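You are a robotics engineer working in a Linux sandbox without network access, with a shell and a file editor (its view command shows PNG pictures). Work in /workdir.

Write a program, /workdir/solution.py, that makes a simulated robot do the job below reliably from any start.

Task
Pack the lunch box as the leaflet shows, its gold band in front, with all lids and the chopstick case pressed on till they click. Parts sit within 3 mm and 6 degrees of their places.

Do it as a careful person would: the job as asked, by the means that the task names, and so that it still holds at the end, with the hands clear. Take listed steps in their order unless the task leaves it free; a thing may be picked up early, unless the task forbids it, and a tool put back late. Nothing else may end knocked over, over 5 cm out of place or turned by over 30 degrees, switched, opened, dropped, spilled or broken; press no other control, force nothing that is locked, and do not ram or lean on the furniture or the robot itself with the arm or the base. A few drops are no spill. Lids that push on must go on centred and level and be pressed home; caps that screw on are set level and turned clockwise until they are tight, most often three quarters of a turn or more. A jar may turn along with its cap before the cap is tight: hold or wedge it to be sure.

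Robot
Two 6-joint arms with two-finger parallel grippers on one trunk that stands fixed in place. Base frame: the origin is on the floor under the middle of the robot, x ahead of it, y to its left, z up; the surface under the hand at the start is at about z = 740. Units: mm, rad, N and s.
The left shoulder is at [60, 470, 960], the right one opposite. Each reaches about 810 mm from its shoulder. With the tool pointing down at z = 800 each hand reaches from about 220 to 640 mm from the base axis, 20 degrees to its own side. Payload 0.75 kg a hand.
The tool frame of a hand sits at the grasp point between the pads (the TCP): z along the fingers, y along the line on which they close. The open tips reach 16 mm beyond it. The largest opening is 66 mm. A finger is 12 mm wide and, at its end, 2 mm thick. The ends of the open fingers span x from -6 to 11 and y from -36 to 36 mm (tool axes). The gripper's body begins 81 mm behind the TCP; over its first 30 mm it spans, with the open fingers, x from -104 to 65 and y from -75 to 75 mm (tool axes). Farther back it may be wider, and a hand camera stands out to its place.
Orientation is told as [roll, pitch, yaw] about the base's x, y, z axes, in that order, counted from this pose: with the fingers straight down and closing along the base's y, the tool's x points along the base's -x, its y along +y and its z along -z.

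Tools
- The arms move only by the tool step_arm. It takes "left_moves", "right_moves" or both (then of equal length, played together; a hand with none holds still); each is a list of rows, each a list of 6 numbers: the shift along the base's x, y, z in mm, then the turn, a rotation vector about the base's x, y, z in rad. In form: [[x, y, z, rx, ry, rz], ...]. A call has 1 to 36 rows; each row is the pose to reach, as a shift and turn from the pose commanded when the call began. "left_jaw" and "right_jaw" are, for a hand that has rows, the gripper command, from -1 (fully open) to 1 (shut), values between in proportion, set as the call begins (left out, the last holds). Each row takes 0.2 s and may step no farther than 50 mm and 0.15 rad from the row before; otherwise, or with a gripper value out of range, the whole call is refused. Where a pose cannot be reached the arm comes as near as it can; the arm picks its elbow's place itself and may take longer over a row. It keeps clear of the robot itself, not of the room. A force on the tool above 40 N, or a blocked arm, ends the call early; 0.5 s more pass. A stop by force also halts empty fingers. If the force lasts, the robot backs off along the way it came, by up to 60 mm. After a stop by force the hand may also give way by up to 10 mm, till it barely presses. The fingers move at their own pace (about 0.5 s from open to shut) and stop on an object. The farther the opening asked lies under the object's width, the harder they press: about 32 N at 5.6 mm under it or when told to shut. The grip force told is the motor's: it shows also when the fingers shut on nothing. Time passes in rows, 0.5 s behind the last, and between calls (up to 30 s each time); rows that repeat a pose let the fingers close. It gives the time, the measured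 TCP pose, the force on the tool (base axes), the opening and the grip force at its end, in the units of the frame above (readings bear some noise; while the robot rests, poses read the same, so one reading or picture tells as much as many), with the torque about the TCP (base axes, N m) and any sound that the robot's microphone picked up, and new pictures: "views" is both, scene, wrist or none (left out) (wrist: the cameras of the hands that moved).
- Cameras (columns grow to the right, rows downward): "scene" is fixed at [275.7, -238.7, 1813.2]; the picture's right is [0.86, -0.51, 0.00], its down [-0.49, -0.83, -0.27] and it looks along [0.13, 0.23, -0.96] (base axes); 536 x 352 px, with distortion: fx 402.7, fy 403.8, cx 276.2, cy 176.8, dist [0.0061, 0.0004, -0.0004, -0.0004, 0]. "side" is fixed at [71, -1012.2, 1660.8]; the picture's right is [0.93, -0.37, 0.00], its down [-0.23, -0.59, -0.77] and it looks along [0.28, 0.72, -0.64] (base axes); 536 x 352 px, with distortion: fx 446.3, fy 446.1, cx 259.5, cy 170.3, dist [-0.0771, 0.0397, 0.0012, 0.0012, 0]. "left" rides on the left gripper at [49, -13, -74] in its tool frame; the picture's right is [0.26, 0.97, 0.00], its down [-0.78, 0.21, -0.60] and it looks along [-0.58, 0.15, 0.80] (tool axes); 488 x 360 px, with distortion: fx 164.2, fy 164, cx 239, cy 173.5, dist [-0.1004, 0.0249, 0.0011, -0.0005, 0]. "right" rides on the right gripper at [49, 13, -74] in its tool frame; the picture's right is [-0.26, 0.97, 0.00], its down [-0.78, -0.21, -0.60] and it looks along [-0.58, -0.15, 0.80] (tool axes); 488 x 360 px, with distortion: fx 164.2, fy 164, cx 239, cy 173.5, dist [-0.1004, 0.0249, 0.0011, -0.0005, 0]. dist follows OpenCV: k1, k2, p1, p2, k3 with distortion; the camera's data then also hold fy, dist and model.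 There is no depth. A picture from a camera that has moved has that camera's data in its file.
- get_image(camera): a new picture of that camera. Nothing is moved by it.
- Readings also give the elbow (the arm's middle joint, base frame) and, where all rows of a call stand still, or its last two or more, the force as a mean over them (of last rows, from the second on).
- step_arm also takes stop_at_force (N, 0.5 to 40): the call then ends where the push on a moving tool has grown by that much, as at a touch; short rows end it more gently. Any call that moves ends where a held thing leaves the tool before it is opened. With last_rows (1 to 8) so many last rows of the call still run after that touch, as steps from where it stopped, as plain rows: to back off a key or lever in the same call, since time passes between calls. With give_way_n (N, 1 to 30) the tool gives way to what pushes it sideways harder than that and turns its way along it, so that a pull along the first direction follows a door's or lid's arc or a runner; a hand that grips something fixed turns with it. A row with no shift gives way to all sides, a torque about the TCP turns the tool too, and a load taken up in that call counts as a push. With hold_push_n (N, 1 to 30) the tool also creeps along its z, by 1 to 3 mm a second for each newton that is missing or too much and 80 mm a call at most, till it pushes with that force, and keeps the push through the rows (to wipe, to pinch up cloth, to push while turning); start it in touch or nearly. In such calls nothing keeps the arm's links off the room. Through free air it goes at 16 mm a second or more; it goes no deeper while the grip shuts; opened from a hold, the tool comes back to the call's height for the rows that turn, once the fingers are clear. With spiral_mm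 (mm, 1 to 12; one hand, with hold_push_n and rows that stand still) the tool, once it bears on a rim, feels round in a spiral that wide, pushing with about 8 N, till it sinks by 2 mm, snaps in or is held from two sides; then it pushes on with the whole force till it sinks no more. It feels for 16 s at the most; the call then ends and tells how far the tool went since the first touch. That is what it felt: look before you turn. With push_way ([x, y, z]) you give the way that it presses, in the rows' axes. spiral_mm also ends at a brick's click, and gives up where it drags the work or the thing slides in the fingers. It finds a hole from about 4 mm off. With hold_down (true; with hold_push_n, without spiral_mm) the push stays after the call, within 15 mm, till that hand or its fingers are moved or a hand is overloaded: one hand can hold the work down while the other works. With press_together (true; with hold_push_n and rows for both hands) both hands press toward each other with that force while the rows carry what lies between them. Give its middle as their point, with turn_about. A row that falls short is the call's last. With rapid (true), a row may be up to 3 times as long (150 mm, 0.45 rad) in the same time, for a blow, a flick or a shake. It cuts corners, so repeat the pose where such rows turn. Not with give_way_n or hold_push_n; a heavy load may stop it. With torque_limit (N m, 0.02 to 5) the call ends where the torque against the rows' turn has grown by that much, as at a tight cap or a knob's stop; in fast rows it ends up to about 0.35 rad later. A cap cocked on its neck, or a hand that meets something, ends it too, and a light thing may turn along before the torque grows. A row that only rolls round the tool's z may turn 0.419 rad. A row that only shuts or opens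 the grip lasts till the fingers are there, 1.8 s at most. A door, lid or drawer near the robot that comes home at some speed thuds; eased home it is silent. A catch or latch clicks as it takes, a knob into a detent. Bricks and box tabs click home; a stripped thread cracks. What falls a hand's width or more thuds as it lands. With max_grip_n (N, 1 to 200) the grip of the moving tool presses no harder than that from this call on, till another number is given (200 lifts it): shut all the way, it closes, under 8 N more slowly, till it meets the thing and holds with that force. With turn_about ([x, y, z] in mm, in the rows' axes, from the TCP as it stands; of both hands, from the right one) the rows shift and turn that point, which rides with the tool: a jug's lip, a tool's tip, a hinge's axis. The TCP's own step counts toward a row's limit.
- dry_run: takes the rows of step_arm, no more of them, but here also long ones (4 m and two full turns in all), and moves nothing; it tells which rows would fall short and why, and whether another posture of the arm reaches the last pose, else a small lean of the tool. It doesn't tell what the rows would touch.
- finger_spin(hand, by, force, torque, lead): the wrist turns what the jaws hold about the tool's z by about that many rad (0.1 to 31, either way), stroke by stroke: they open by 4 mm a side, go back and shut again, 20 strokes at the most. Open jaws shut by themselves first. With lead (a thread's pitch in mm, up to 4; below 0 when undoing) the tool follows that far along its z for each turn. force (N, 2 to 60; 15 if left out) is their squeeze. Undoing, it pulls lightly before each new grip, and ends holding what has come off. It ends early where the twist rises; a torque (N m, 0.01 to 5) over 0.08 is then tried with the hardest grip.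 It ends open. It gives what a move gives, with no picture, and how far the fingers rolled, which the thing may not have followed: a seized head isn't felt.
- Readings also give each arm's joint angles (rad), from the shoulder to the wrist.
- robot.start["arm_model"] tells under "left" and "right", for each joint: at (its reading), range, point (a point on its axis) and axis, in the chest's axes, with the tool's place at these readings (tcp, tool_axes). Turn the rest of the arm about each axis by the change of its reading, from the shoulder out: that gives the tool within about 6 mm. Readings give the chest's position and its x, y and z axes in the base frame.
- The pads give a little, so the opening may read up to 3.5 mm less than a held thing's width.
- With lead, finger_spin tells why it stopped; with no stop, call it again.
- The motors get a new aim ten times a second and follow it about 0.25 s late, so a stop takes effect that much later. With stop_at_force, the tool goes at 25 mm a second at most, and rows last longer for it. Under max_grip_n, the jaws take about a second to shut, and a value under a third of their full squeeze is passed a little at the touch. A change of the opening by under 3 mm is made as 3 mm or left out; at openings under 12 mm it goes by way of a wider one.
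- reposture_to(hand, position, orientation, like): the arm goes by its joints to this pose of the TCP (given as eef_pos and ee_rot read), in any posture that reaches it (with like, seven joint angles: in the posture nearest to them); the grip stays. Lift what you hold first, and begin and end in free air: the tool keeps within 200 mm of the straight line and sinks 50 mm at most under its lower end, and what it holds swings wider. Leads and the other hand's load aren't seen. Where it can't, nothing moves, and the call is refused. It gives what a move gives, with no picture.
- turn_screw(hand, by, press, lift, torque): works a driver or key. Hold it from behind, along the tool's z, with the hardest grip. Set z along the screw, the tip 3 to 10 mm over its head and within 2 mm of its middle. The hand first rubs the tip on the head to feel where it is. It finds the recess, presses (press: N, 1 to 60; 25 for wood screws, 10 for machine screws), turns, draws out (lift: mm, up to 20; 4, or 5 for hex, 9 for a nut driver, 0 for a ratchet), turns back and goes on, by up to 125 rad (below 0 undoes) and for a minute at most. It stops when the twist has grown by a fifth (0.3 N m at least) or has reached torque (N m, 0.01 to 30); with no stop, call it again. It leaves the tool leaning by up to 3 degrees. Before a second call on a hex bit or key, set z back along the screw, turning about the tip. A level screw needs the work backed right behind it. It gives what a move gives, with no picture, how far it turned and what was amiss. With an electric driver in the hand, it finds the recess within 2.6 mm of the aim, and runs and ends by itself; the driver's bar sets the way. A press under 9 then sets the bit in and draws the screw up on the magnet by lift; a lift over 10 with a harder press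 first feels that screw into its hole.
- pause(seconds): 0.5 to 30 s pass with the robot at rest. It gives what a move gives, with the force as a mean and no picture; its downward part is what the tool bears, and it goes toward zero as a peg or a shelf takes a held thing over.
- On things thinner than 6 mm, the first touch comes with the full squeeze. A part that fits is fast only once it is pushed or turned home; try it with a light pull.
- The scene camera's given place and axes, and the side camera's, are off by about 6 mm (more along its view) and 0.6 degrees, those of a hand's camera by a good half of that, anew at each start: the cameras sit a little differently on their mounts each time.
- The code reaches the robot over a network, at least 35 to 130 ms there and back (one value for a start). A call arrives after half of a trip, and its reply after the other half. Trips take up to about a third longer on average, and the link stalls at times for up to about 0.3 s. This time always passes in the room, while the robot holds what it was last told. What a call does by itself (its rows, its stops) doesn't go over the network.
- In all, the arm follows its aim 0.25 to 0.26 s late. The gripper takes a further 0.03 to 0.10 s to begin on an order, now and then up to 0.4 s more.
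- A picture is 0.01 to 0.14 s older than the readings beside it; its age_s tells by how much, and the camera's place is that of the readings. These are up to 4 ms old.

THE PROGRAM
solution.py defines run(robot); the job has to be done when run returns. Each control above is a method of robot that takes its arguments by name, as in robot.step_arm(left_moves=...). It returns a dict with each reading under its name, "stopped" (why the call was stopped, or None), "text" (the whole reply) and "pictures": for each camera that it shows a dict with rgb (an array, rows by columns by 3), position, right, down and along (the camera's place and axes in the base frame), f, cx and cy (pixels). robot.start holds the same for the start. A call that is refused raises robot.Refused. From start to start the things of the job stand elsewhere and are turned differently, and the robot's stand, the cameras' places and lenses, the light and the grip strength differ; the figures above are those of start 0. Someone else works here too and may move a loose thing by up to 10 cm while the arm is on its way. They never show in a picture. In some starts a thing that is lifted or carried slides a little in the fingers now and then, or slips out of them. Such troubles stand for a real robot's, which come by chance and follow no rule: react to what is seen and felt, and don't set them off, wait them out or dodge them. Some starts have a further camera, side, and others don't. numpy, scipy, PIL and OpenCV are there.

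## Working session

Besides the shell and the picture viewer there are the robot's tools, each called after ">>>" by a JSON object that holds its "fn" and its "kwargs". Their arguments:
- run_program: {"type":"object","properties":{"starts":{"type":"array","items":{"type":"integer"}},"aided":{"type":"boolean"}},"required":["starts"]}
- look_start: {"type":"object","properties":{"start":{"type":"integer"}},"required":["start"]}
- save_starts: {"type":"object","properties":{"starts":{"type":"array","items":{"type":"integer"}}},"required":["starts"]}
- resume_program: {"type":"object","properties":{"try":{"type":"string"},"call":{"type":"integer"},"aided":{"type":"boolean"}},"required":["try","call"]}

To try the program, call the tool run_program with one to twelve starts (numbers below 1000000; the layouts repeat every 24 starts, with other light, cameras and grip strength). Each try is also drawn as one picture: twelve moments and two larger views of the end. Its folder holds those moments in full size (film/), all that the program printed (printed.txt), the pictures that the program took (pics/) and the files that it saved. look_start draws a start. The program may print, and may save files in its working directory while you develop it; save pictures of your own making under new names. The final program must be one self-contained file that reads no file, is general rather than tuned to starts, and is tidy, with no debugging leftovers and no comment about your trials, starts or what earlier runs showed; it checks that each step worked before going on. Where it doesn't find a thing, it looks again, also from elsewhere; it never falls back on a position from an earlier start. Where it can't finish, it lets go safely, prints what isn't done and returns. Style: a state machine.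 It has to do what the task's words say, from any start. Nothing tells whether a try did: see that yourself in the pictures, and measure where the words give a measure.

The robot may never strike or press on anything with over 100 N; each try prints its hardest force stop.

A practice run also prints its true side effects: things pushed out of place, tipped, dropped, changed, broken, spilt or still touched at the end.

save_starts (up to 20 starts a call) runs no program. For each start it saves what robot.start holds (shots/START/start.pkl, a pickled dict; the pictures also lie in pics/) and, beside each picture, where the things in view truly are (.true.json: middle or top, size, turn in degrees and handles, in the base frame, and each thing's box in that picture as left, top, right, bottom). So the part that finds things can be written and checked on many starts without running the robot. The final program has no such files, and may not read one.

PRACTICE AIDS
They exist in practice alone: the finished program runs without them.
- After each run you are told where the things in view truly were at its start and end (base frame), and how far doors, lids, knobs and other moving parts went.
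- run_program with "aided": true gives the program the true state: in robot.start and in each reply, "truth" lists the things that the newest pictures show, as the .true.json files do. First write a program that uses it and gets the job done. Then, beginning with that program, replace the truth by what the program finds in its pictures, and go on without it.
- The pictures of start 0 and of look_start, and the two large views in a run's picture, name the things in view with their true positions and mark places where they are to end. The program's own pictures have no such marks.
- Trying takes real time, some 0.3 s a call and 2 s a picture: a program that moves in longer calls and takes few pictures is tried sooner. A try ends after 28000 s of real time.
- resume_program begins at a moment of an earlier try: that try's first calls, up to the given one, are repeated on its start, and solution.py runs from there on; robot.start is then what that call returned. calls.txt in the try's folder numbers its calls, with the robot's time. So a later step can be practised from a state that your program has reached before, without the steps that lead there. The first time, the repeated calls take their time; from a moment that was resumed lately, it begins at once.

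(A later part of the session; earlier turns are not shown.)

```bash
cd /workdir && cat src/a_base.py src/b_arm.py
```

```text
"""Pack the lunch box as its leaflet shows.

The hand cameras first calibrate both arms against the box rim and the fingertips.  A state machine then
brings the box within reach of both arms and works through the leaflet, measuring each part just before it
is taken and again after it is put down.  Units are mm, rad and N; a pose is a pair (position, rotation).
"""
import contextlib
import itertools
from dataclasses import dataclass, replace

import cv2
import numpy as np
from scipy.ndimage import map_coordinates
from scipy.optimize import least_squares
from scipy.spatial.transform import Rotation

TABLE = 740.0
UP = np.array([0.0, 0.0, 1.0])


class Failed(Exception):
    """A step could not be done; the message tells what is left undone."""


class Stopped(Exception):
    """A move was cut short: the hand met something, or lost what it held."""


# ---------------------------------------------------------------- geometry

def turn(vector):
    """Rotation matrix of a rotation vector."""
    return cv2.Rodrigues(np.array(vector, float))[0]


def turn_of(matrix):
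    """Rotation vector of a rotation matrix."""
    return Rotation.from_matrix(matrix).as_rotvec()


def rot_z(angle):
    c, s = np.cos(angle), np.sin(angle)
    return np.array([[c, -s, 0.0], [s, c, 0.0], [0.0, 0.0, 1.0]])


def rot_y(angle):
    c, s = np.cos(angle), np.sin(angle)
    return np.array([[c, 0.0, s], [0.0, 1.0, 0.0], [-s, 0.0, c]])


def wrap(angle, period=2 * np.pi):
    return (angle + period / 2) % period - period / 2


def length(vector):
    return float(np.linalg.norm(vector))


def distance(a, b):
    """How far two poses lie apart, seen from above."""
    return length((a[0] - b[0])[:2])


def flat_pose(x, y, z, yaw=0.0):
    return np.array([x, y, z], float), rot_z(yaw)


def yaw_of(pose):
    return float(np.arctan2(pose[1][1, 0], pose[1][0, 0]))


def swivel(a, b):
    """How far two poses are turned against each other, seen from above."""
    return abs(wrap(yaw_of(a) - yaw_of(b)))


def compose(a, b):
    return a[0] + a[1] @ b[0], a[1] @ b[1]


def inverse(a):
    return -a[1].T @ a[0], a[1].T


def apply(pose, points):
    return pose[0] + np.asarray(points, float) @ pose[1].T


def nudged(pose, step):
    """The pose shifted by step[:3] and turned about its own origin by step[3:], in the outer axes."""
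    return pose[0] + step[:3], turn(step[3:]) @ pose[1]


def difference(a, b):
    """The step that nudges pose b into pose a."""
    return np.r_[a[0] - b[0], turn_of(a[1] @ b[1].T)]


def raised(pose, height):
    return pose[0] + height * UP, pose[1]


def hand_turn(yaw, lean=0.0):
    """Fingers down with the camera's side toward yaw; lean tips the hand over toward the camera's side."""
    return rot_z(yaw) @ rot_y(lean) @ np.diag([1.0, -1.0, -1.0])


# ---------------------------------------------------------------- the arms

UPPER_ARM = np.array([59.5, 0.0, 300.0])
FOREARM, HAND = 300.0, 200.0
ELBOW_OFFSET = np.arctan2(UPPER_ARM[0], UPPER_ARM[2])
MOST_REACH = 596.0                                  # shoulder to wrist, short of a straight elbow
JOINT_LOW = np.array([-2.9, -1.0, 0.3, -1.5, 0.25, -2.95])
JOINT_HIGH = np.array([2.9, 1.205, 2.6, 1.5, 2.15, 2.95])
OPEN = 66.0
MOST_PUSH = 35.0
TIP = np.array([2.5, 0.0, 16.0])                    # middle between the fingertips, tool axes
HAND_BODY = np.array(list(itertools.product((-104.0, 65.0), (-96.0, 96.0), (-81.0, -150.0))))
TRUNK_FRONT, TRUNK_TOP = 145.0, 980.0
SWING = np.array([0.014, 0.05, 0.04, 0.025, 0.03, 0.025])       # more than friction holds each joint back


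def forward(shoulder, q):
    swing = rot_z(q[0])
    fore = swing @ rot_y(q[1] + q[2])
    tool = fore @ rot_z(q[3]) @ rot_y(q[4]) @ rot_z(q[5])
    return shoulder + swing @ rot_y(q[1]) @ UPPER_ARM + FOREARM * fore[:, 2] + HAND * tool[:, 2], tool


def backward(shoulder, pose):
    """Joint angles (elbow up) for a tool pose."""
    wrist = pose[0] - HAND * pose[1][:, 2] - shoulder
    upper = length(UPPER_ARM)
    bend = np.arccos(np.clip((wrist @ wrist - upper ** 2 - FOREARM ** 2) / (2 * upper * FOREARM), -1, 1))
    swing = np.arctan2(wrist[1], wrist[0])
    lift = (np.arctan2(np.hypot(wrist[0], wrist[1]), wrist[2]) - ELBOW_OFFSET
            - np.arctan2(FOREARM * np.sin(bend), upper + FOREARM * np.cos(bend)))
    m = (rot_z(swing) @ rot_y(lift + bend + ELBOW_OFFSET)).T @ pose[1]
    return np.array([swing, lift, bend + ELBOW_OFFSET, np.arctan2(m[1, 2], m[0, 2]),
                     np.arccos(np.clip(m[2, 2], -1, 1)), np.arctan2(m[2, 1], -m[2, 0])])


class Arm:
    """One arm, moved by true poses: it makes up for its encoders' offsets and for its joints' friction."""

    def __init__(self, robot, side):
        self.robot, self.side = robot, side
        self.sign = 1 if side == "left" else -1
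        self.shoulder = np.array([60.0, 470.0 * self.sign, 960.0])
        self.base = self.shoulder, np.eye(3)        # where the shoulder truly is
        self.offset = np.zeros(6)                   # true joint angles less the read ones
        self.way = np.ones(6)                       # the way that each joint last moved
        self.trim = np.zeros((2, 6))                # learnt lag of each joint, going back and going forth
        self.doubt = np.diag([4.0, 0.006, 0.006]) ** 2      # about the shoulder's height and tilts
        self.tint = np.ones(3)                      # its camera's colour cast
        self.shut = self.clicked = False
        self.read(robot.start)
        self.aim = self.q                           # the readings that the joints were last led to
        self.command = forward(self.shoulder, self.q)
        picture = robot.start["pictures"][side]
        self.mount = compose(inverse(self.command), camera_pose(picture))

    def read(self, reply):
        self.reply = reply
        tool = Rotation.from_euler("xyz", reply[self.side + "_ee_rot"]).as_matrix() @ np.diag([-1.0, 1.0, -1.0])
        self.q = backward(self.shoulder, (np.array(reply[self.side + "_eef_pos"], float), tool))
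        self.width = reply[self.side + "_gripper_width"]
        self.push = reply[self.side + "_force"][2]
        self.clicked |= any(sound in str(reply.get("heard")) for sound in ("snap", "click"))

    @property
    def pose(self):
        return self.pose_at(self.q)

    def pose_at(self, q):
        """Where the tool truly is at these readings."""
        return compose(self.base, forward(0.0, q + self.offset))

    def joints(self, pose):
        """The readings at which the tool truly has this pose."""
        return backward(0.0, compose(inverse(self.base), pose)) - self.offset

    def margin(self, pose):
        """How well the pose lies within reach, roughly in mm; below zero it is out of reach."""
        room = MOST_REACH - length(pose[0] - HAND * pose[1][:, 2] - self.base[0])
        q = self.joints(pose)
        body = apply(forward(self.shoulder, q), HAND_BODY)
        trunk = np.maximum(body[:, 0] - TRUNK_FRONT, body[:, 2] - TRUNK_TOP).min()
        return min(room, trunk, 400 * (q - JOINT_LOW).min(), 400 * (JOINT_HIGH - q).min())

    def jacobian(self, q, point):
        """Step of a point that rides with the tool, and the tool's turn, for each radian of each joint."""
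        def at(angles):
            return compose(self.pose_at(angles), (point, np.eye(3)))
        return np.array([difference(at(q + 1e-4 * e), at(q)) for e in np.eye(6)]).T / 1e-4

    def lag(self, q, way):
        """How far the command has to lead joints that move this way."""
        pose = forward(self.shoulder, q)
        radius = length((pose[0] - HAND * pose[1][:, 2] - self.shoulder)[:2])
        back = np.array([-0.003, -radius * 7e-5, -0.011, -0.0015, -0.0025, -0.0025])
        forth = np.array([0.003, -0.003, -0.002, 0.0015, 0.0025, 0.0025])
        return np.where(way > 0, forth + self.trim[1], back + self.trim[0])

    def send(self, commands, **options):
        """Play commanded joint angles, one row each, split up where a row would be too long."""
        poses, last = [], self.command
        for q in commands:
            pose = forward(self.shoulder, q)
            step = difference(pose, last)
            parts = int(max(length(step[:3]) / 48, length(step[3:]) / 0.14)) + 1
            poses += [nudged(last, step * (i + 1) / parts) for i in range(parts)]
            last = pose
        while poses:
            count = len(poses) if len(poses) <= 36 else 18
            batch, poses = poses[:count], poses[count:]
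            rows = [difference(pose, self.command).tolist() for pose in batch]
            self.command = batch[-1]
            reply = self.robot.step_arm(**{self.side + "_moves": rows}, **options)
            self.read(reply)
            if reply["stopped"]:
                self.command, self.aim = forward(self.shoulder, self.q), self.q
                raise Stopped(reply["stopped"])
            if any("out of reach" in key for key in reply):
                self.restart()

    def restart(self):
        """Make the commanded pose known again, where the arm stands."""
        self.way, self.aim = np.ones(6), self.q
        self.command = forward(self.shoulder, self.q + self.lag(self.q, self.way))
        angles = Rotation.from_matrix(self.command[1] @ np.diag([-1.0, 1.0, -1.0])).as_euler("xyz")
        with contextlib.suppress(self.robot.Refused):
            self.read(self.robot.reposture_to(hand=self.side, position=self.command[0].tolist(),
                                              orientation=angles.tolist(), like=list(self.reply[self.side + "_joint angles"])))

    def follow(self, goals):
        """Lead the joints through these readings, and rest at the last."""
        command, last = backward(self.shoulder, self.command), self.aim
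        commands = []
        for q in goals:
            onward = (q - last) * self.way
            moving = (onward > 0) | (onward < -0.004)
            self.way = np.where(onward < -0.004, -self.way, self.way)
            command = np.where(moving, q + self.lag(q, self.way), command)
            last = np.where(moving, q, last)
            commands.append(command)
        self.aim = last
        self.send(commands + commands[-1:])

    def line(self, start, end, pace):
        """Readings along a straight line, pace mm a row; the wrist's roll goes the way that its joint allows."""
        a, b = self.joints(start), self.joints(end)
        roll = b[5] - a[5]
        step = difference((end[0], end[1] @ rot_z(-roll)), start)
        rows = int(max(length(step[:3]), 280 * length(step[3:]), 200 * abs(roll)) / pace) + 1
        path = []
        for share in np.arange(1, rows + 1) / rows:
            position, tool = nudged(start, step * share)
            path.append(self.joints((position, tool @ rot_z(roll * share))))
        return path

    def move(self, *poses, pace=30.0):
        """Go through these poses on straight lines, and ease into the last."""
        stops = (self.pose_at(self.aim),) + poses
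        path = [self.aim] + [q for a, b in zip(stops, poses) for q in self.line(a, b, pace)]
        self.follow(path[1:-1] + [path[-1] + share * (path[-2] - path[-1]) for share in (0.4, 0.1, 0.0)])

    def settle(self, pose, point=TIP, within=0.8, tries=4):
        """Come to a pose with each joint moving as it will on the way down, till a point of the tool is in place."""
        goal = self.joints(pose)
        down = self.joints(raised(pose, -40)) - goal
        for _ in range(tries):
            self.way, self.aim = np.where(abs(down) > 0.004, np.sign(down), 1.0), goal
            self.send([goal + self.lag(goal, self.way) - share * self.way * SWING
                       for share in (1.0, 0.7, 0.45, 0.3, 0.2, 0.1, 0.0, 0.0)])
            self.trim[(self.way > 0).astype(int), range(6)] += 0.6 * np.clip(goal - self.q, -0.01, 0.01)
            error = apply(self.pose, point) - apply(pose, point)
            if length(error[:2]) < within and abs(error[2]) < 2 * within:
                break

    def wrist_step(self, point, shift):
        """The step of the wrist's joints that shifts a point of the tool by (x, y) and turns it by a yaw."""
        return np.r_[0, 0, 0, np.linalg.solve(self.jacobian(self.q, point)[[0, 1, 5], 3:], shift)]

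    def nudge(self, pose, point, within=0.6, tries=6, lever=30.0):
        """Bring the tool sideways into place with the wrist alone, whose friction is least.

        What counts is a point of the tool, and what lies as far from it as lever.
        """
        for _ in range(tries):
            error = np.r_[apply(pose, point) - apply(self.pose, point), difference(pose, self.pose)[3:]][[0, 1, 5]]
            say('  nudge', error * [1, 1, 100], self.push) #dbg
            if max(length(error[:2]), lever * abs(error[2])) < within:
                break
            step = self.wrist_step(point, 0.7 * error)
            step /= max(1.0, abs(step[:5]).max() / 0.015)
            self.aim = self.aim + step
            self.send([backward(self.shoulder, self.command) + step] * 2)

    def rock_down(self, depth, point, sway):
        """Go down by depth while the wrist sways a point of the tool to and fro by this vector."""
        start, step = self.pose_at(self.aim), self.wrist_step(point, np.r_[sway[:2], 0])
        self.follow([self.joints(raised(start, -depth * i / 32)) + step * np.sin(i * np.pi / 4) for i in range(1, 33)])

    def sink(self, depth, force, step=1.5):
        """Go straight down, by depth at most, till the push has grown by force or something clicks.

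        Once the tool is held up, each joint is led on by its share of an upright push, so that nothing is dragged.
        """
        start, free, clicked = self.pose_at(self.aim), self.push, self.clicked
        slope = self.jacobian(self.aim, TIP)[2]
        lead = 0.0
        while self.clicked == clicked and self.push < min(free + force, MOST_PUSH) and lead < depth + force:
            sunk = start[0][2] - self.pose[0][2]
            if sunk > depth - step / 2:
                break
            lead += step if self.push < 20 else 1.0
            sunk = min(lead, sunk + step)
            self.follow([self.joints(raised(start, -sunk)) - (lead - sunk) * slope / (slope @ slope)])
            say('  sink', round(lead, 1), self.pose[0] - start[0], self.reply[self.side + '_force'], self.width) #dbg
            free = min(free, self.push)

    def level(self, point, gap):
        """Raise and tilt the shoulder's model, given that at this point the fingertips truly lie lower by gap."""
        lever = point - self.base[0]
        slope = np.array([1.0, lever[1], -lever[0]])
        gain = self.doubt @ slope / (slope @ self.doubt @ slope + 0.2)
        self.doubt = self.doubt - np.outer(gain, slope @ self.doubt)
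        self.base = nudged(self.base, np.r_[0, 0, -gain * gap, 0])

    def grip(self, width, force=200.0, rows=3):
        """Set the opening, or shut with width 0, and wait for the fingers."""
        jaw = float(np.clip(1 - width / 33.0, -1, 1))
        self.shut = width == 0
        self.send([backward(self.shoulder, self.command)] * rows, max_grip_n=force, **{self.side + "_jaw": jaw})

    def look(self):
        """A picture from this hand, at rest."""
        self.read(self.robot.pause(seconds=0.5))
        return View(self.robot.get_image(camera=self.side)["pictures"][self.side], self)
```

```bash
cd /workdir && cat src/c_view.py; sed -n 1,70p src/d_box.py
```

```text
# ---------------------------------------------------------------- pictures

# A finger's outline as the camera sees it, and corners of its hull; y counts from the pad.
FINGER_OUTLINE = np.array([[-24.1, 5.85, -45.0], [-2.2, -0.1, 16.0], [7.9, 0.1, 16.0], [15.2, 17.55, -22.0]])
FINGER_HULLS = (np.vstack([FINGER_OUTLINE, [[-27, 6, -58], [-27, 26, -58], [0, 7, -75]]]),
                np.array([[15, 3, -22], [15, 17.5, -22], [24, 23, -40], [32, 27, -54], [32, 6, -54], [24, 27, -72],
                          [-14, 6, -75], [-27, 26, -58]]))


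def camera_pose(picture):
    axes = np.array([picture["right"], picture["down"], picture["along"]], float).T
    return np.array(picture["position"], float), Rotation.from_matrix(axes).as_matrix()


def sample(image, pixels):
    return map_coordinates(image, [pixels[..., 1], pixels[..., 0]], order=1, mode="nearest")


class View:
    """A hand camera's picture with the arm's readings, so that it follows each new calibration."""

    def __init__(self, picture, arm):
        self.arm, self.q, self.width = arm, arm.q, arm.width
        self.rgb = np.asarray(picture["rgb"], np.float32)
        self.focal = np.array([picture["f"], picture.get("fy", picture["f"])])
        self.centre = np.array([picture["cx"], picture["cy"]]) - 0.5
        self.distortion = np.array(picture.get("dist", np.zeros(5)), float)
        self.features = {}
        self.update()

    def update(self):
        self.tool = self.arm.pose_at(self.q)
        self.camera = compose(self.tool, self.arm.mount)
        self.hidden = np.zeros(self.rgb.shape[:2], np.float32)
        for side, hull in itertools.product((1, -1), FINGER_HULLS):
            self.hide(apply(self.tool, (hull + [0, self.width / 2, 0]) * [1, side, 1]), self.hidden)
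        self.hidden[-40:] = 1

    def hide(self, corners, mask, margin=3):
        """Mark in a mask the part of the picture that a convex body with these corners covers."""
        local = (corners - self.camera[0]) @ self.camera[1]
        hull = cv2.convexHull((local[:, :2] / np.maximum(local[:, 2:], 2.0)).astype(np.float32))[:, 0]
        rim = (hull[:, None] + np.linspace(0, 1, 40)[:, None] * (np.roll(hull, -1, 0) - hull)[:, None]).reshape(-1, 2)
        polygon = self.pixels(np.c_[rim, np.ones(len(rim))]).round().astype(np.int32)
        cv2.fillPoly(mask, [polygon], 1.0)
        cv2.polylines(mask, [polygon], True, 1.0, 2 * margin)

    def project(self, points):
        return self.pixels((points - self.camera[0]) @ self.camera[1])

    def pixels(self, local):
        depth = np.maximum(local[..., 2], np.hypot(local[..., 0], local[..., 1]) / 2.6 + 1e-6)
        x, y = local[..., 0] / depth, local[..., 1] / depth
        k1, k2, p1, p2, k3 = self.distortion
        r2 = x * x + y * y
        gain = 1 + r2 * (k1 + r2 * (k2 + r2 * k3))
        return np.stack([x * gain + 2 * p1 * x * y + p2 * (r2 + 2 * x * x),
                         y * gain + p1 * (r2 + 2 * y * y) + 2 * p2 * x * y], -1) * self.focal + self.centre

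    def shows(self, pixels, hidden=None):
        height, width = self.hidden.shape
        inside = (pixels > 1).all(-1) & (pixels[..., 0] < width - 2) & (pixels[..., 1] < height - 2)
        return inside & (sample(self.hidden if hidden is None else hidden, pixels) == 0)

    def darkness(self):
        return -cv2.GaussianBlur(self.rgb.mean(2), (0, 0), 0.6) / 120

    def colours(self):
        """Red, green and blue, with the table at about one in each."""
        if "colours" not in self.features:
            rgb = cv2.GaussianBlur(self.rgb, (0, 0), 0.6) / self.arm.tint
            pale = (np.ptp(rgb, axis=2) < 0.15 * rgb.mean(2)) & (self.hidden == 0)
            level = np.clip(np.percentile(np.r_[rgb[pale].mean(1), 150.0], 80), 130.0, 220.0)
            self.features["colours"] = np.moveaxis(rgb / level, 2, 0).astype(np.float32)
        return self.features["colours"]

    def hues(self):
        """Logarithms of red over green and of blue over green."""
        red, green, blue = self.colours() + 0.025
        return np.log(red / green), np.log(blue / green)


def polyline(corners, outward, spacing=5.0, trim=2.0):
    """Points along straight edges, with their directions and a way out of the body for each."""
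    rows = []
    for (a, b), out in zip(corners, outward):
        a, b = np.array(a, float), np.array(b, float)
        size = length(b - a)
        for t in np.linspace(trim, size - trim, max(2, int(size / spacing))):
            rows.append([a + (b - a) * t / size, (b - a) / size, out])
    return np.array(rows, float).reshape(-1, 3, 3)


def block_outline(low, high, eye, feet=True, spacing=5.0):
    """The silhouette of a block between two corners, seen from eye; without feet, its top edges alone."""
    low, high = np.array(low, float), np.array(high, float)
    edges, outward = [], []
    for axis, (s, t) in itertools.product(range(3), itertools.product((-1, 1), repeat=2)):
        u, v = (axis + 1) % 3, (axis + 2) % 3
        out = np.zeros(3)
        out[u], out[v] = s, t
        a, b = np.where(out > 0, high, low), np.where(out < 0, low, high)
        if (s * (eye[u] - a[u]) > 0) != (t * (eye[v] - a[v]) > 0) and (feet or out[2] > 0):
            edges.append((a, b))
            outward.append(out)
    return polyline(edges, outward, spacing)


def hull_outline(corners, eye, spacing=2.5):
    """The silhouette of a convex body with these corners, seen from eye."""
    middle = corners.mean(0)
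    along = (middle - eye) / length(middle - eye)
    right = np.cross(along, np.eye(3)[abs(along).argmin()])
    rays = corners - eye
    flat = rays @ np.array([right, np.cross(along, right)]).T / (rays @ along)[:, None]
    starts = corners[cv2.convexHull(flat.astype(np.float32), returnPoints=False)[:, 0]]
    edges = np.roll(starts, -1, 0) - starts
    sizes = np.linalg.norm(np.cross(edges, along), axis=1)
    ends = np.cumsum(sizes)
    ticks = np.arange(spacing / 2, ends[-1], spacing)
    which = np.searchsorted(ends, ticks)
    points = starts[which] + edges[which] * (1 - (ends[which] - ticks) / sizes[which])[:, None]
    return np.stack([points, edges[which] / sizes[which, None], (points - middle) / 10], 1)


def lathe(*profile):
    """Corners of a body of revolution, from (radius, height) pairs."""
    angles = np.linspace(0, 2 * np.pi, 60, endpoint=False)
    return np.array([[radius * np.cos(a), radius * np.sin(a), height] for radius, height in profile for a in angles])


def block(size, foot=0.0):
    """Corners of a block that stands on its frame's origin, or on a foot of this height."""
    return np.array(list(itertools.product((-size[0] / 2, size[0] / 2), (-size[1] / 2, size[1] / 2), (foot, size[2]))))


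@dataclass
class Fit:
    pose: tuple
    information: np.ndarray     # about a step of the pose
    support: float              # share of the outline in view that lies on an edge
    count: int                  # points that do


@dataclass
class Sight:
    """Edges of a body to be looked for in a view."""
    view: View
    image: np.ndarray           # falls across them on the way out of the body
    outline: callable           # the eye's place -> their points, in the body's axes
    hidden: np.ndarray = None   # where not to look, if not just behind the fingers
    ridge: bool = False         # the image peaks on them instead

    def find(self, pose, reach, least):
        """For each point of the outline, the nearby place where the image shows such an edge most clearly."""
        view, outline = self.view, self.outline(apply(inverse(pose), self.view.camera[0]))
        points = apply(pose, outline[:, 0])
        pixels = view.project(points)
        along = view.project(points + 0.5 * outline[:, 1] @ pose[1].T) - pixels
        normals = along[:, ::-1] * [1, -1] / (np.linalg.norm(along, axis=1, keepdims=True) + 1e-9)
        out = view.project(points + 0.5 * outline[:, 2] @ pose[1].T) - pixels
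        normals *= np.sign((out * normals).sum(1))[:, None]
        steps = np.arange(-reach - 1, reach + 1.01, 0.5)
        probes = pixels[:, None] + steps[:, None] * normals[:, None]
        profile, shown = sample(self.image, probes), view.shows(probes, self.hidden)
        fall = (profile[:, 1:-1] if self.ridge else profile[:, :-2] - profile[:, 2:]) * (shown[:, :-2] & shown[:, 2:])
        best = np.clip((fall * (1 - 0.4 * abs(steps[1:-1]) / reach)).argmax(1), 1, fall.shape[1] - 2)
        before, peak, after = (fall[np.arange(len(best)), best + k] for k in (-1, 0, 1))
        shift = steps[1:-1][best] + np.clip(0.25 * (before - after) / np.minimum(before - 2 * peak + after, -1e-6), -.5, .5)
        found = (peak > least) & (before > 0) & (after > 0)
        targets = pixels + shift[:, None] * normals
        return view, outline[found, 0], normals[found], targets[found], int(shown[:, len(steps) // 2].sum())


def fit_outline(sights, pose, spread, reaches=(8, 4, 2.5), least=0.08, roughness=0.4, pivot=(0, 0, 0)):
    """Move a body's pose till its outline lies on the edges in these sights.

    spread is how far the given pose may be off at the pivot, along and about its own axes.  reaches are the
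    widths searched, in pixels; roughness is how far true edges stray.
    """
    axes = np.kron(np.eye(2), pose[1])
    axes[3:, :3] = np.cross(pose[1], pivot)
    guess, prior = pose, axes / np.square(spread) @ axes.T
    information, errors, shown = np.zeros((6, 6)), np.zeros(0), 0
    for reach in reaches:
        edges = [sight.find(pose, reach, least) for sight in sights]
        shown = sum(edge[4] for edge in edges)

        def misses(trial):
            return np.concatenate([((view.project(apply(trial, points)) - targets) * normals).sum(1)
                                   for view, points, normals, targets, _ in edges])
        errors = misses(pose)
        slope = np.array([(misses(nudged(pose, 1e-4 * e)) - errors) / 1e-4 for e in np.eye(6)]).T
        for width in np.geomspace(reach, max(roughness, reach / 6), 6):
            weights = 1 / (1 + (errors / (2 * width)) ** 2) ** 2 / (2 * max(roughness, width / 3)) ** 2
            information = slope.T @ (slope * weights[:, None])
            pull = slope.T @ (weights * errors) + prior @ difference(pose, guess)
            pose = nudged(pose, -np.linalg.solve(information + prior, pull))
            errors = misses(pose)
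    count = int((abs(errors) < 2 * roughness).sum())
    return Fit(pose, information, count / max(shown, 1), count)


def finger_outline(width):
    edges, outward = [], []
    for side in (1, -1):
        corners = (FINGER_OUTLINE + [0, width / 2, 0]) * [1, side, 1]
        edges += zip(corners[:-1], corners[1:])
        outward += [[-1, -side, 0], [0, -side, 1], [1, side, 1]]
    return polyline(edges, outward, spacing=2.5)


def fit_mount(views):
    """How the camera sits on the hand, from the open fingers against the brightest of many backgrounds."""
    view = views[0]
    image = np.percentile([v.darkness() for v in views], 15, axis=0).astype(np.float32)
    sight = Sight(view, image, lambda eye: finger_outline(view.width), hidden=np.zeros_like(image))
    fit = fit_outline([sight], view.tool, [4] * 3 + [0.003] * 3, (20, 12, 6, 3, 2), least=0.04, roughness=0.25)
    if fit.support < 0.5:
        raise Failed("the fingers are not seen by their camera")
    return compose(inverse(fit.pose), view.camera)


def grid_points(low, high, cell, height):
    """Points of a level grid: rows along x, columns along y."""
    x, y = np.meshgrid(np.arange(low[0], high[0], cell), np.arange(low[1], high[1], cell), indexing="ij")
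    return np.stack([x, y, np.full_like(x, height, float)], -1)


def mosaic(views, feature, points, steepest=0.95):
    """A feature's mean at these points over the views that show them from steeply enough above, and where any does."""
    total, weights = np.zeros(points.shape[:2], np.float32), np.zeros(points.shape[:2], np.float32)
    for view in views:
        pixels = view.project(points).astype(np.float32)
        rays = points - view.camera[0]
        distance = np.linalg.norm(rays, axis=-1)
        weight = (view.shows(pixels) & (-rays[..., 2] > np.cos(steepest) * distance)) * (-rays[..., 2] / distance) ** 4
        total += weight * cv2.remap(feature(view), pixels[..., 0], pixels[..., 1], cv2.INTER_LINEAR)
        weights += weight
    return total / (weights + 1e-9), weights > 0


def search(views, feature, size, height, low, high, round_shape=False, known=(), gap=5.0, cell=3.0, steepest=0.95):
    """Level places where a rectangle or disc of this size is high in a feature and its surround low.

    known lists (middle, radius) of discs to leave out.  Gives (contrast, pose) pairs, the best first.
    """
    points = grid_points(low, high, cell, height)
    values, shown = mosaic(views, feature, points, steepest)
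    for middle, radius in known:
        shown &= np.linalg.norm((points - middle)[..., :2], axis=-1) > radius
    values, shown = values * shown, shown.astype(np.float32)
    border = 8.0 + 0.06 * min(size)
    half = int((np.hypot(*size) / 2 + gap + border) / cell) + 1
    offsets = np.stack(np.meshgrid(*[np.arange(-half, half + 1) * cell] * 2, indexing="ij"), -1)
    turns = [0.0] if round_shape else np.arange(0, np.pi, np.pi / (18 if size[0] < 3 * size[1] else 45))
    scores = []
    for yaw in turns:
        local = abs(offsets @ rot_z(yaw)[:2, :2])
        beyond = np.linalg.norm(local, axis=-1) - size[0] / 2 if round_shape else (local - np.array(size) / 2).max(-1)
        means, enough = [], True
        for zone, least in ((beyond <= -min(gap, min(size) / 8), 0.55), ((beyond > gap) & (beyond < gap + border), 0.45)):
            kernel = (zone / zone.sum()).astype(np.float32)
            share = cv2.filter2D(shown, -1, kernel, borderType=cv2.BORDER_CONSTANT)
            means.append(cv2.filter2D(values, -1, kernel, borderType=cv2.BORDER_CONSTANT) / (share + 0.05))
            enough = enough & (share > least)
        scores.append(np.where(enough, means[0] - means[1], -1.0))
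    best, which = np.max(scores, 0), np.argmax(scores, 0)
    found = []
    while best.max() > 0.1 and len(found) < 8:
        spot = np.unravel_index(best.argmax(), best.shape)
        pose = points[spot], rot_z(turns[which[spot]])
        found.append((float(best[spot]), pose))
        best[(abs((points - pose[0]) @ pose[1])[..., :2] < np.array(size) / 2 + 22).all(-1)] = -1
    return found
# ---------------------------------------------------------------- the box, and calibration against it

BOX = np.array([228.0, 173.0, 54.0])                # its frame: on the table, x to the right, the band at -y
FILLET = 1.5                                        # radius of its edges
BLEED = 0.0023                                      # angle by which bright things spill over dark ones
WALL = 4.0                                          # thickness of its walls and floor
WORK_LOW, WORK_HIGH = np.array([130.0, -640.0]), np.array([820.0, 520.0])
GAZE = np.array([-0.15, 0.0, 1.0])                  # tool axes: toward the middle of what the fingers leave free


def box_outline(eye):
    """The rounded rim where it borders on what lies behind, but for the stretch over the gold band."""
    outline = block_outline(BOX * [-0.5, -0.5, 0], BOX * [0.5, 0.5, 1], eye, feet=False)
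    if abs(eye[1]) > BOX[1] / 2 - 15:
        outline = outline[(outline[:, 2, 1] * eye[1] <= 0) | (abs(outline[:, 0, 0]) > 68)]
    points, along, out = np.moveaxis(outline, 1, 0)
    normals = np.cross(along, points - eye)
    normals /= np.linalg.norm(normals, axis=1, keepdims=True) * np.sign((normals * out).sum(1, keepdims=True))
    outline[:, 0] += FILLET * (normals - out) - BLEED * np.linalg.norm(points - eye, axis=1, keepdims=True) * normals
    return outline


def blackness(view):
    grey = -view.darkness()
    return np.clip((np.percentile(grey[view.hidden == 0], 80) * 0.62 - grey) / 0.25, 0, 1).astype(np.float32)


def search_box(view, low=WORK_LOW + [100, 150], high=WORK_HIGH):
    found = search([view], blackness, BOX[:2], TABLE + BOX[2] / 2, low, high, gap=22.0, cell=5.0, steepest=1.1)
    if found and found[0][0] > 0.45:
        return flat_pose(*found[0][1][0][:2], TABLE, yaw_of(found[0][1]))
    return None


def fit_box(view, pose, spread, reaches=(8, 4, 2.5)):
    """Fit the rim wherever something bright lies beside it."""
    black = blackness(view)
    if reaches[0] > 8:
        pose = fit_outline([Sight(view, cv2.GaussianBlur(black, (0, 0), 1), box_outline)], pose, spread, reaches[:-2],
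                           roughness=1.0).pose
        reaches = reaches[-2:]
    hidden = np.maximum(view.hidden, cv2.erode(black, np.ones((7, 7))) > 0)
    return fit_outline([Sight(view, view.darkness(), box_outline, hidden)], pose, spread, reaches, roughness=0.3)


def aimed(arm, eye, target, yaw):
    """The tool pose that puts the camera at eye and has it gaze at target, the camera's side toward yaw."""
    tool = hand_turn(yaw)
    gaze, wanted = tool @ GAZE / length(GAZE), (target - eye) / length(target - eye)
    axis = np.cross(gaze, wanted)
    tool = turn(axis / (length(axis) + 1e-9) * np.arccos(np.clip(gaze @ wanted, -1, 1))) @ tool
    return eye - tool @ arm.mount[0], tool


def view_pose(arm, target, height, back=0.0, aside=0.0, roll=0.0):
    """A pose for looking at target from this height over the table, shifted along the arm till it is in reach."""
    toward = np.r_[arm.shoulder[:2] - target[:2], 0.0]
    toward /= length(toward)
    for extra in sorted(np.arange(-150.0, 500.0, 10.0), key=abs):
        eye = np.r_[target[:2], TABLE + height] + (back + extra) * toward + aside * np.cross(UP, toward)
        pose = aimed(arm, eye, target, np.arctan2(toward[1], toward[0]) + roll)
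        if arm.margin(pose) > 10:
            return pose
    return rest_pose(arm)


def calibrate(arms, mounts, sightings, box):
    """Fit the arms' joint offsets, their cameras' mounts and the box's place to (view, fit) pairs of the box."""
    terms = []
    for view, fit in sightings:
```

```bash
cd /workdir && cat tmp/ins3.py; echo ------; cat tmp/ins.py; echo -----; cat src/f_scene.py
```

```text
from rep import *
from core import *
import core
D=pickle.load(open('ins.pkl','rb'))
def div_outline(eye):
    o=[block_outline((-100,-2,4),(100,2,50),eye,feet=False),block_outline((-2,-73,4),(2,73,50),eye,feet=False)]
    o=np.vstack(o); keep=(abs(o[:,0,:2]).max(1)>10)&(abs(o[:,0,0])<99)&(abs(o[:,0,1])<72)
    return o[keep]
def meas(job,v,mode):
    sc=job.scene; p=job.part
    if mode=='A': job.see_box(v,2.0); f=None
    else:
        black=blackness(v); hidden=np.maximum(v.hidden,cv2.erode(black,np.ones((7,7)))>0)
        S=[Sight(v,v.darkness(),box_outline,hidden)]
        if 'D' in mode: S.append(Sight(v,redness(v),div_outline))
        f=fit_outline(S,sc.box,[2,2,1.5,.006,.006,2/150],(8,4,2.5),roughness=.3)
        box=flat_pose(*f.pose[0][:2],TABLE,yaw_of(f.pose))
        v.camera=compose(compose(box,inverse(f.pose)),v.camera); sc.move_box(box)
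    ok=job.see_part(p,v,least=.5)
    off=compose(inverse(compose(sc.box,(p.base or p).place)),p.pose)
    return off[0][:2],np.degrees(yaw_of(off)),ok,f
if __name__=='__main__':
  R={}
  for run,c,b,d,y,B in D:
    o=[]
    for mode in ('A','B','D'):
        job,v=harness.loads(b); m,yw,ok,f=meas(job,v,mode); o.append(m-d)
        R.setdefault(mode,[]).append((run,job.part.kind.name,(job.part.base or job.part).place[0][:2],m-d))
    print(run[4:],c,v.arm.side[0],job.part.kind.name[:7],*o,f.count,round(f.support,2),difference(f.pose,B)[2:5]*[1,1e3,1e3])
  for mode,rows in R.items():
    res={}
    for run in {r[0] for r in rows}:
        q=[r for r in rows if r[0]==run]; good=[r for r in q if 'chick' not in r[1]]
        J=lambda r: np.array([[1,0,-r[2][1]/100],[0,1,r[2][0]/100]])
        x=np.linalg.lstsq(np.vstack([J(r) for r in good]+[np.eye(3)*.7]),np.concatenate([r[3] for r in good]+[np.zeros(3)]),rcond=None)[0]
        print(mode,run,x)
        for r in q: res.setdefault(r[1],[]).append(r[3]-J(r)@x)
    for k,e in res.items(): e=np.array(e); print(mode,k,len(e),'mean',e.mean(0),'rms',np.sqrt((e**2).mean(0)),'max',abs(e).max(0))
------
"collect inspect views: (run, call, job, view, truth offset)"
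from rep import *
import re,copy
KEY={'croquette':'small croq','chicken bite':'chicken','rice roll':'rice','kimchi cup':'kimchi cup','cup lid':'cup lid'}
def collect(run):
    L,X=log_of(run); out=[]
    for c,n,b in X['states']:
        if n!='inspect': continue
        job=harness.loads(b); p=job.part
        if not p.kind.round or not job.plan.final: continue
        v=view_at(run,c+2,job); T=truth_at(run,c+2)
        bx=[t for t in T if t['name']=='lunch box']
        if not bx: continue
        B=C.flat_pose(*bx[0]['centre'][:2],740,np.radians(bx[0]['yaw']))
        pl=(p.base.place if p.base else p.place)[0]
        q=[(C.apply(C.inverse(B),t['centre'])[:2]-pl[:2],(t['yaw']-bx[0]['yaw']+180)%360-180) for t in T if t['name'].startswith(KEY[p.kind.name])]
        if not q: continue
        d,y=min(q,key=lambda a:C.length(a[0]))
        if C.length(d)>10: continue
        out.append((run,c+2,harness.dumps((job,v)),d,y,B))
    return out
if __name__=='__main__':
    D=[]
    for r in '022_start7 023_start17 024_start5 024_start18 024_start6'.split(): D+=collect(r)
    pickle.dump(D,open('ins.pkl','wb')); print(len(D))
-----
# ---------------------------------------------------------------- what stands where

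TRAY, HOLDER = (215.0, 165.0, 11.0), (226.0, 85.0, 14.0)
RIBS, CLIP = (13.0, 13.0, 44.0), (70.0, 28.0, 35.0)
LID_TOP = 11.0


def beyond(points, pose, size, is_round=False):
    """How far points lie outside the footprint of a block or cylinder."""
    local = abs((points - pose[0]) @ pose[1])[..., :2]
    return np.linalg.norm(local, axis=-1) - size[0] / 2 if is_round else (local - np.array(size[:2]) / 2).max(-1)


def footprint(pose, size):
    return apply(pose, polyline(*rectangle(size), spacing=8.0, trim=0.0)[:, 0])


def rectangle(size, height=0.0):
    """The edges of a level rectangle, and their ways out."""
    corners = np.array([[1, 1, 0], [-1, 1, 0], [-1, -1, 0], [1, -1, 0]]) * [size[0] / 2, size[1] / 2, 0] + height * UP
    return list(zip(corners, np.roll(corners, -1, 0))), [[0, 1, 0], [-1, 0, 0], [0, -1, 0], [1, 0, 0]]


def banded(box, views):
    """The box's pose, turned end for end if need be so that the gold band is on its -y wall."""
    points = np.array([[x, -BOX[1] / 2, z] for x in range(-40, 41, 10) for z in range(14, 45, 5)], float)

    def gold(pose):
        facing = [view for view in views if apply(inverse(pose), view.camera[0])[1] < -BOX[1] / 2 - 60]
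        values = [sample(yellowness(view), view.project(apply(pose, points))).mean() for view in facing
                  if view.shows(view.project(apply(pose, points))).mean() > 0.7]
        return np.median(values) if values else 0.03
    return max(box, compose(box, flat_pose(0, 0, 0, np.pi)), key=gold)


def table_edge(views):
    """The x of the table's front edge before the robot."""
    points = grid_points((150.0, -300.0), (420.0, 200.0), 3.0, TABLE)
    values, shown = mosaic(views, lambda view: ramp(view.colours()[2], 0.4, 0.75), points)
    profile = np.array([np.percentile(row[seen], 65) if seen.sum() > 10 else 0.0 for row, seen in zip(values, shown)])
    return points[(profile[4:] - profile[:-4]).argmax() + 2, 0, 0]


class Scene:
    """The box, the parts and the things that they lie on."""

    def __init__(self, box, views):
        self.box = banded(box, views)
        self.edge = table_edge(views)
        self.parts = leaflet()
        self.lid = self.of(BOX_LID)[0]
        self.tray = self.holder = None

    def of(self, *kinds):
        return [part for part in self.parts if part.kind in kinds]

    def place_of(self, part):
        """Where a part is to go: on its base as that stands, or with its base once they are joined."""
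        if part.base is None:
            return compose(self.box, part.place)
        return compose(self.place_of(part.base) if part.clicked and part.kind is CUP_LID else part.base.pose, part.place)

    def put(self, part, pose):
        """Note a part's new pose; what it is clicked onto comes along."""
        part.pose = pose
        if part.clicked and part.kind is CUP_LID:
            part.base.pose = compose(pose, inverse(part.place))

    def is_in_box(self, part):
        return part.kind not in (BOX_LID, CASE) and beyond(part.pose[0], self.box, BOX) < 0

    def twins(self, part, pose):
        """The parts of the same small kind that stand near this pose, and could blur a part's outline there."""
        return [other for other in self.of(part.kind) if other is not part and other.pose is not None
                and distance(other.pose, pose) < 120]

    def move_box(self, box):
        for part in self.parts:
            if part.pose is not None and part.pose[0][2] > TABLE + 2 and beyond(part.pose[0], self.box, BOX) < 0:
                part.pose = compose(box, compose(inverse(self.box), part.pose))
        self.box = box

    def slide_tray(self, way):
        """Note that the tray and its foods have gone this far along it, toward the end with the croquettes."""
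        shift = -way * self.tray[1][:, 0]
        self.tray = self.tray[0] + shift, self.tray[1]
        for part in self.of(CROQUETTE, CHICKEN, RICE):
            part.pose = part.pose[0] + shift, part.pose[1]

    def ground(self, part, point):
        """The height at which a part rests here."""
        kind, lid = part.kind, self.lid.pose
        if kind.snaps and (part.base is None or part.base.packed):
            seat = compose(part.base.pose if part.base else self.box, part.place)[0]
            if length((point - seat)[:2]) < 14:
                return seat[2] + kind.proud * (not part.clicked)
        if kind is not BOX_LID and lid is not None and beyond(point, lid, BOX_LID.size) < 0:
            return lid[0][2] + LID_TOP
        if beyond(point, self.box, BOX) < 0:
            return TABLE + (WALL if kind.round or kind.slots else BOX[2])
        if self.tray is None:
            return TABLE + 4.0 * (kind.slots or kind.edible)
        return TABLE + 4.0 * (beyond(point, self.tray, TRAY) < 0 or beyond(point, self.holder, HOLDER) < 0)

    def candidates(self, part, views, low=WORK_LOW, high=WORK_HIGH):
        """Where the views show a part of this one's kind that is none of the others, the clearest first."""
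        kind = part.kind
        others = [other for other in self.parts if other is not part and other.pose is not None
                  and other.kind is not BOX_LID and other is not part.base
                  and not (other.packed and kind in (BOX_LID, CASE))]
        known = [(other.pose[0], kind.patch[0] / 2 + 2) for other in others if other.kind is kind]
        height = kind.patch[2] + (TABLE + 4 if part.pose is None else self.ground(part, part.pose[0]))
        for contrast, pose in search(views, kind.colour, kind.patch[:2], height, low, high, kind.round, known):
            pose = np.r_[pose[0][:2], self.ground(part, pose[0])], pose[1]
            if contrast < 0.35 or any(beyond(pose[0], o.pose, o.kind.size, o.kind.round) < 8 for o in others):
                continue
            nearest = sorted((view for view in views if view.shows(view.project(apply(pose, kind.corners))).mean() > 0.4),
                             key=lambda view: length((view.camera[0] - pose[0]) * [1, 1, 0.5]))[:3]
            if nearest:
                fit = fit_part(kind, nearest, pose, (8.0, 0.3, 1e-3, 0.1), (10, 6, 4, 2.5), self.twins(part, pose))
                say('cand', kind.name, round(contrast, 2), fit.pose[0], round(fit.support, 2), fit.count) #dbg
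                if fit.support > 0.55:
                    yield upright(kind, fit.pose, pose[0][2])

    def find_all(self, views):
        """Find the parts not yet found; tells whether all now are."""
        for part in self.parts:
            if part.pose is None:
                part.pose = next(self.candidates(part, views), None)
        if any(part.pose is None for part in self.parts):
            return False
        self.place_supports()
        return True

    def place_supports(self):
        """The tray and the holder, from what stands in them.  The foods lie square to their tray."""
        long, short = (part.pose for part in self.of(LONG_DIVIDER, SHORT_DIVIDER))
        self.holder = flat_pose(*(long[0] + short[0])[:2] / 2, TABLE, yaw_of(long))
        foods = self.of(CROQUETTE, CHICKEN, RICE)
        centres = np.array([part.pose[0] for part in foods])
        along = centres[4:].mean(0) - centres[:2].mean(0)
        self.tray = flat_pose(*centres.mean(0)[:2], TABLE, np.arctan2(along[1], along[0]))
        for part in foods:
            part.pose = part.pose[0], self.tray[1]

    def solids(self, without=(), walls=True):
        """(pose, size, round) of all that a hand could run into."""
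        solids = [(self.tray, TRAY, False), (self.holder, HOLDER, False)]
        for axis, side in itertools.product((0, 1), (1, -1)) if walls else ():
            size, middle = BOX.copy(), np.zeros(3)
            size[axis], middle[axis] = WALL, side * (BOX[axis] - WALL) / 2
            solids.append((compose(self.box, flat_pose(*middle)), size, False))
            solids.append((compose(self.box, flat_pose(*middle * (1 - 4 / BOX))), RIBS, False))
        for part in self.parts:
            if part is self.lid and part not in without:
                solids += [(part.pose, BOX_LID.size[:2] + (LID_TOP,), False), (part.pose, CLIP, False)]
            elif part not in without:
                solids.append((part.pose, part.kind.size, part.kind.round))
        return solids

    def top(self, without=()):
        return max(pose[0][2] + size[2] for pose, size, _ in self.solids(without))


def clearance(points, solids):
    """The least distance from these points to the table and to the solids that stand on it."""
    least = points[:, 2].min() - TABLE
    for pose, size, is_round in solids:
        low = points[points[:, 2] < pose[0][2] + size[2] + least]
        if len(low):
            least = min(least, np.maximum(beyond(low, pose, size, is_round), low[:, 2] - pose[0][2] - size[2]).min())
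    return least
```

```bash
cd /workdir && cat tmp/sk4.py; echo -----; cat tmp/sm.py; echo -----; cat tmp/harness.py; echo ----; cat tmp/dev_solution.py; echo ---; cat tmp/rep.py; sed -n 135,181p src/d_box.py
```

```text
from sk2 import *
import sk2
def make(x,y,top,slope,s1,s2):
    def skin_of(kind, view, pose, half=11.9):
        g=grid_points((-half, -half), (half + 0.1, half + 0.1), 0.7, top)
        g[...,2]-=slope*np.hypot(g[...,0]-x,g[...,1]-y)
        pixels = view.project(apply(pose,g)).astype(np.float32)
        patch = np.log(cv2.remap(view.rgb, pixels[..., 0], pixels[..., 1], cv2.INTER_CUBIC).clip(0) + 25)
        return cv2.GaussianBlur(patch, (0, 0), s1) - cv2.GaussianBlur(patch, (0, 0), s2)
    return skin_of
sk2.make=make
if __name__=='__main__':
  for par in [(4,-1.5,33.6,.33,1,4),(4,-1.5,33.6,.33,1.4,4),(4,-1.5,33.6,.33,1.4,6),(4,-1.5,33.6,.33,1,3),(4,-1.5,34.6,.33,1,4),(4,-1.5,33.6,.25,1,4)]: test('chicken bite',par)
  for par in [(0,0,25,0,1,4),(0,0,26,0,1,4),(0,0,27,0.1,1,4),(0,0,26,0.1,1,4)]: test('croquette',par)
  for par in [(0,0,22,0,1,4),(0,0,23,0,1,4),(0,0,24,0,1,4)]: test('rice roll',par)
-----
"summary of runs"
from rep import *
import re
P={'small croquette':[(-30.5,42.25),(-81.5,42.25)],'chicken bite':[(30.5,42.25),(81.5,42.25)],'rice roll slice':[(-30.5,-42.25),(-81.5,-42.25)],'kimchi cup':[(30.5,-42.25),(81.5,-42.25)],'cup lid':[(30.5,-42.25),(81.5,-42.25)]}
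for run in sys.argv[1:]:
    print('==',run)
    for l in open(f'/workdir/runs/{run}/dbg.txt'):
        if re.search(r'STATE (try_again|search|recover|put_back|shift)|STOP|KEY (?!heard snap)|TEXT|FAILED|Traceback|not clear',l) or ('PLACED' in l and not l.rstrip().endswith('None')): print(l.rstrip()[:150])
    L,X=log_of(run); T={}
    r=L[-1][2]
    if 'truth' not in r: continue
    for e in L[-40:]:
        tt=e[2].get('truth',[])
        for n in {t['name'] for t in tt}:
            q=[t for t in tt if t['name']==n]
            if len(q)>=len(T.get(n,[])) or len(q)==2: T[n]=q
    b=T['lunch box'][0]; B=C.flat_pose(*b['centre'][:2],740,np.radians(b['yaw'])); o=[]
    for n,q in T.items():
        for t in q:
            if 'pizza' in n or 'tray' in n or n=='lunch box': continue
            p=C.apply(C.inverse(B),t['centre'])[:2]; d=min((p-g for g in np.array(P.get(n,[(0,0)]))),key=C.length)
            y=(t['yaw']-b['yaw']+45)%90-45
            o.append(f"{n.split()[-1 if 'small' in n else 0][:5]} {C.length(d):.1f}"+(f"/{y:.0f}" if 'cup' not in n else f"z{t['foot_top_z'][0]-740:.0f}")+(f" TILT{t['tilt']}" if t['tilt']>0 else ''))
    print(' | '.join(sorted(o)))
-----
----
import sys; sys.path.insert(0,'/workdir')
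import core, harness
run=harness.wrap(core.run)
---
"replay helpers: Views from logs"
import sys; sys.path.insert(0,'/workdir')
import pickle, numpy as np, cv2
import core as C
from geo import save, grid, load
np.set_printoptions(suppress=True,precision=2,linewidth=170)
class Fake:
    def __init__(s,start): s.start=start
def arms_of(start): return {h:C.Arm(Fake(start),h) for h in ('left','right')}
def views_of(run):
    L=pickle.load(open(f'/workdir/runs/{run}/log.pkl','rb')); A=arms_of(L[0][2]); V=[]
    try:
        X=pickle.load(open(f'/workdir/runs/{run}/extra.pkl','rb'))
        for a,c in zip(A.values(),X['cal']):
            a.offset,a.mount=c[:2]
            if len(c)>2: a.base=c[2]
        A['left'].X=X
    except (FileNotFoundError,KeyError): pass
    for i,e in enumerate(L):
        r=e[2]
        if 'left_eef_pos' in r:
            for a in A.values(): a.read(r)
        for c,p in (r.get('pictures') or {}).items():
            if c in A: v=C.View(p,A[c]); v.i=i; V.append(v)
    for a in A.values():
        W=[v for v in V if v.arm is a]
        a.tint=C.tint_of(W[:12])
    return L,A,V
def draw(v,pts=(),k=1,mask=True,gamma=.8):
    im=255*(v.rgb/255)**gamma
    if mask: im[v.hidden>0]=im[v.hidden>0]*.8+[0,0,50]
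    im=cv2.resize(im.clip(0,255).astype(np.uint8),None,fx=k,fy=k,interpolation=cv2.INTER_CUBIC)
    for X,c in pts:
        for u in v.project(np.array(X).reshape(-1,3)): cv2.circle(im,tuple(int(round((x+.5)*k-.5)) for x in u),1 if k>1 else 0,c,-1)
    return im
import harness, builtins
builtins.say=lambda *a: None
_L={}
def log_of(run):
    if run not in _L: _L.clear(); _L[run]=pickle.load(open(f'/workdir/runs/{run}/log.pkl','rb')),pickle.load(open(f'/workdir/runs/{run}/extra.pkl','rb'))
    return _L[run]
def view_at(run,call,job=None):
    L,X=log_of(run); b=X.get('base',0); job=job or harness.job_at(run,call); (h,p),=L[call-b][2]['pictures'].items()
    a=job.arms[h=='right']; a.read(L[call-b-1][2]); return C.View(p,a)
def truth_at(run,call):
    L,X=log_of(run); return L[call-X.get('base',0)][2]['truth']

def calibrate_arms(arms):
    """Look at the box from all round with each hand, and calibrate.  Gives the box's pose and the views."""
    box = find_box(arms)
    sightings = []
    for arm in arms:
        views = []
        for height, back, aside, roll in ((390, 60, 0, 0.0), (330, 40, 70, 0.9), (300, 0, 0, 1.7), (370, 0, -50, 2.5),
                                          (330, 230, -60, 0.7), (400, 280, 60, -0.6), (270, 80, -40, -0.2),
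                                          (340, 40, -80, -1.0), (290, 0, 20, -1.7), (380, 60, 50, -2.5)):
            travel(arm, view_pose(arm, box[0] + 40 * UP, height, back, aside, roll))
            views.append(arm.look())
        travel(arm, rest_pose(arm))
        arm.tint = tint_of(views)
        sightings += views
    return solve_calibration(arms, sightings, box), sightings


def solve_calibration(arms, views, box):
    """Calibrate from these views of the box, leaving out those whose rim does not fit."""
    fingers = [fit_mount([view for view in views if view.arm is arm]) for arm in arms]
    for stage in range(3):
        if stage == 0:
            for arm, mount in zip(arms, fingers):
                arm.mount = mount
        sightings = []
        for view in views:
            view.update()
            if stage == 0:
                guess = search_box(view, box[0][:2] - 260, box[0][:2] + 260)
                if guess is None:
                    continue
                fit = fit_box(view, aligned(guess, box), [15, 15, 8, 0.06, 0.06, 0.1], (16, 10, 6, 4, 2.5))
            else:
                fit = fit_box(view, box, [5, 5, 4, 0.02, 0.02, 0.02])
            if fit.support > 0.75 and fit.count > 40:
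                sightings.append((view, fit))
        if any(sum(view.arm is arm for view, _ in sightings) < 4 for arm in arms):
            raise Failed("the arms cannot be calibrated on the box")
        box = calibrate(arms, fingers, sightings, box)
    for view in views:
        view.update()
    for arm in arms:
        arm.level(box[0], 0.0)
    return box

cat: tmp/harness.py: No such file or directory
```

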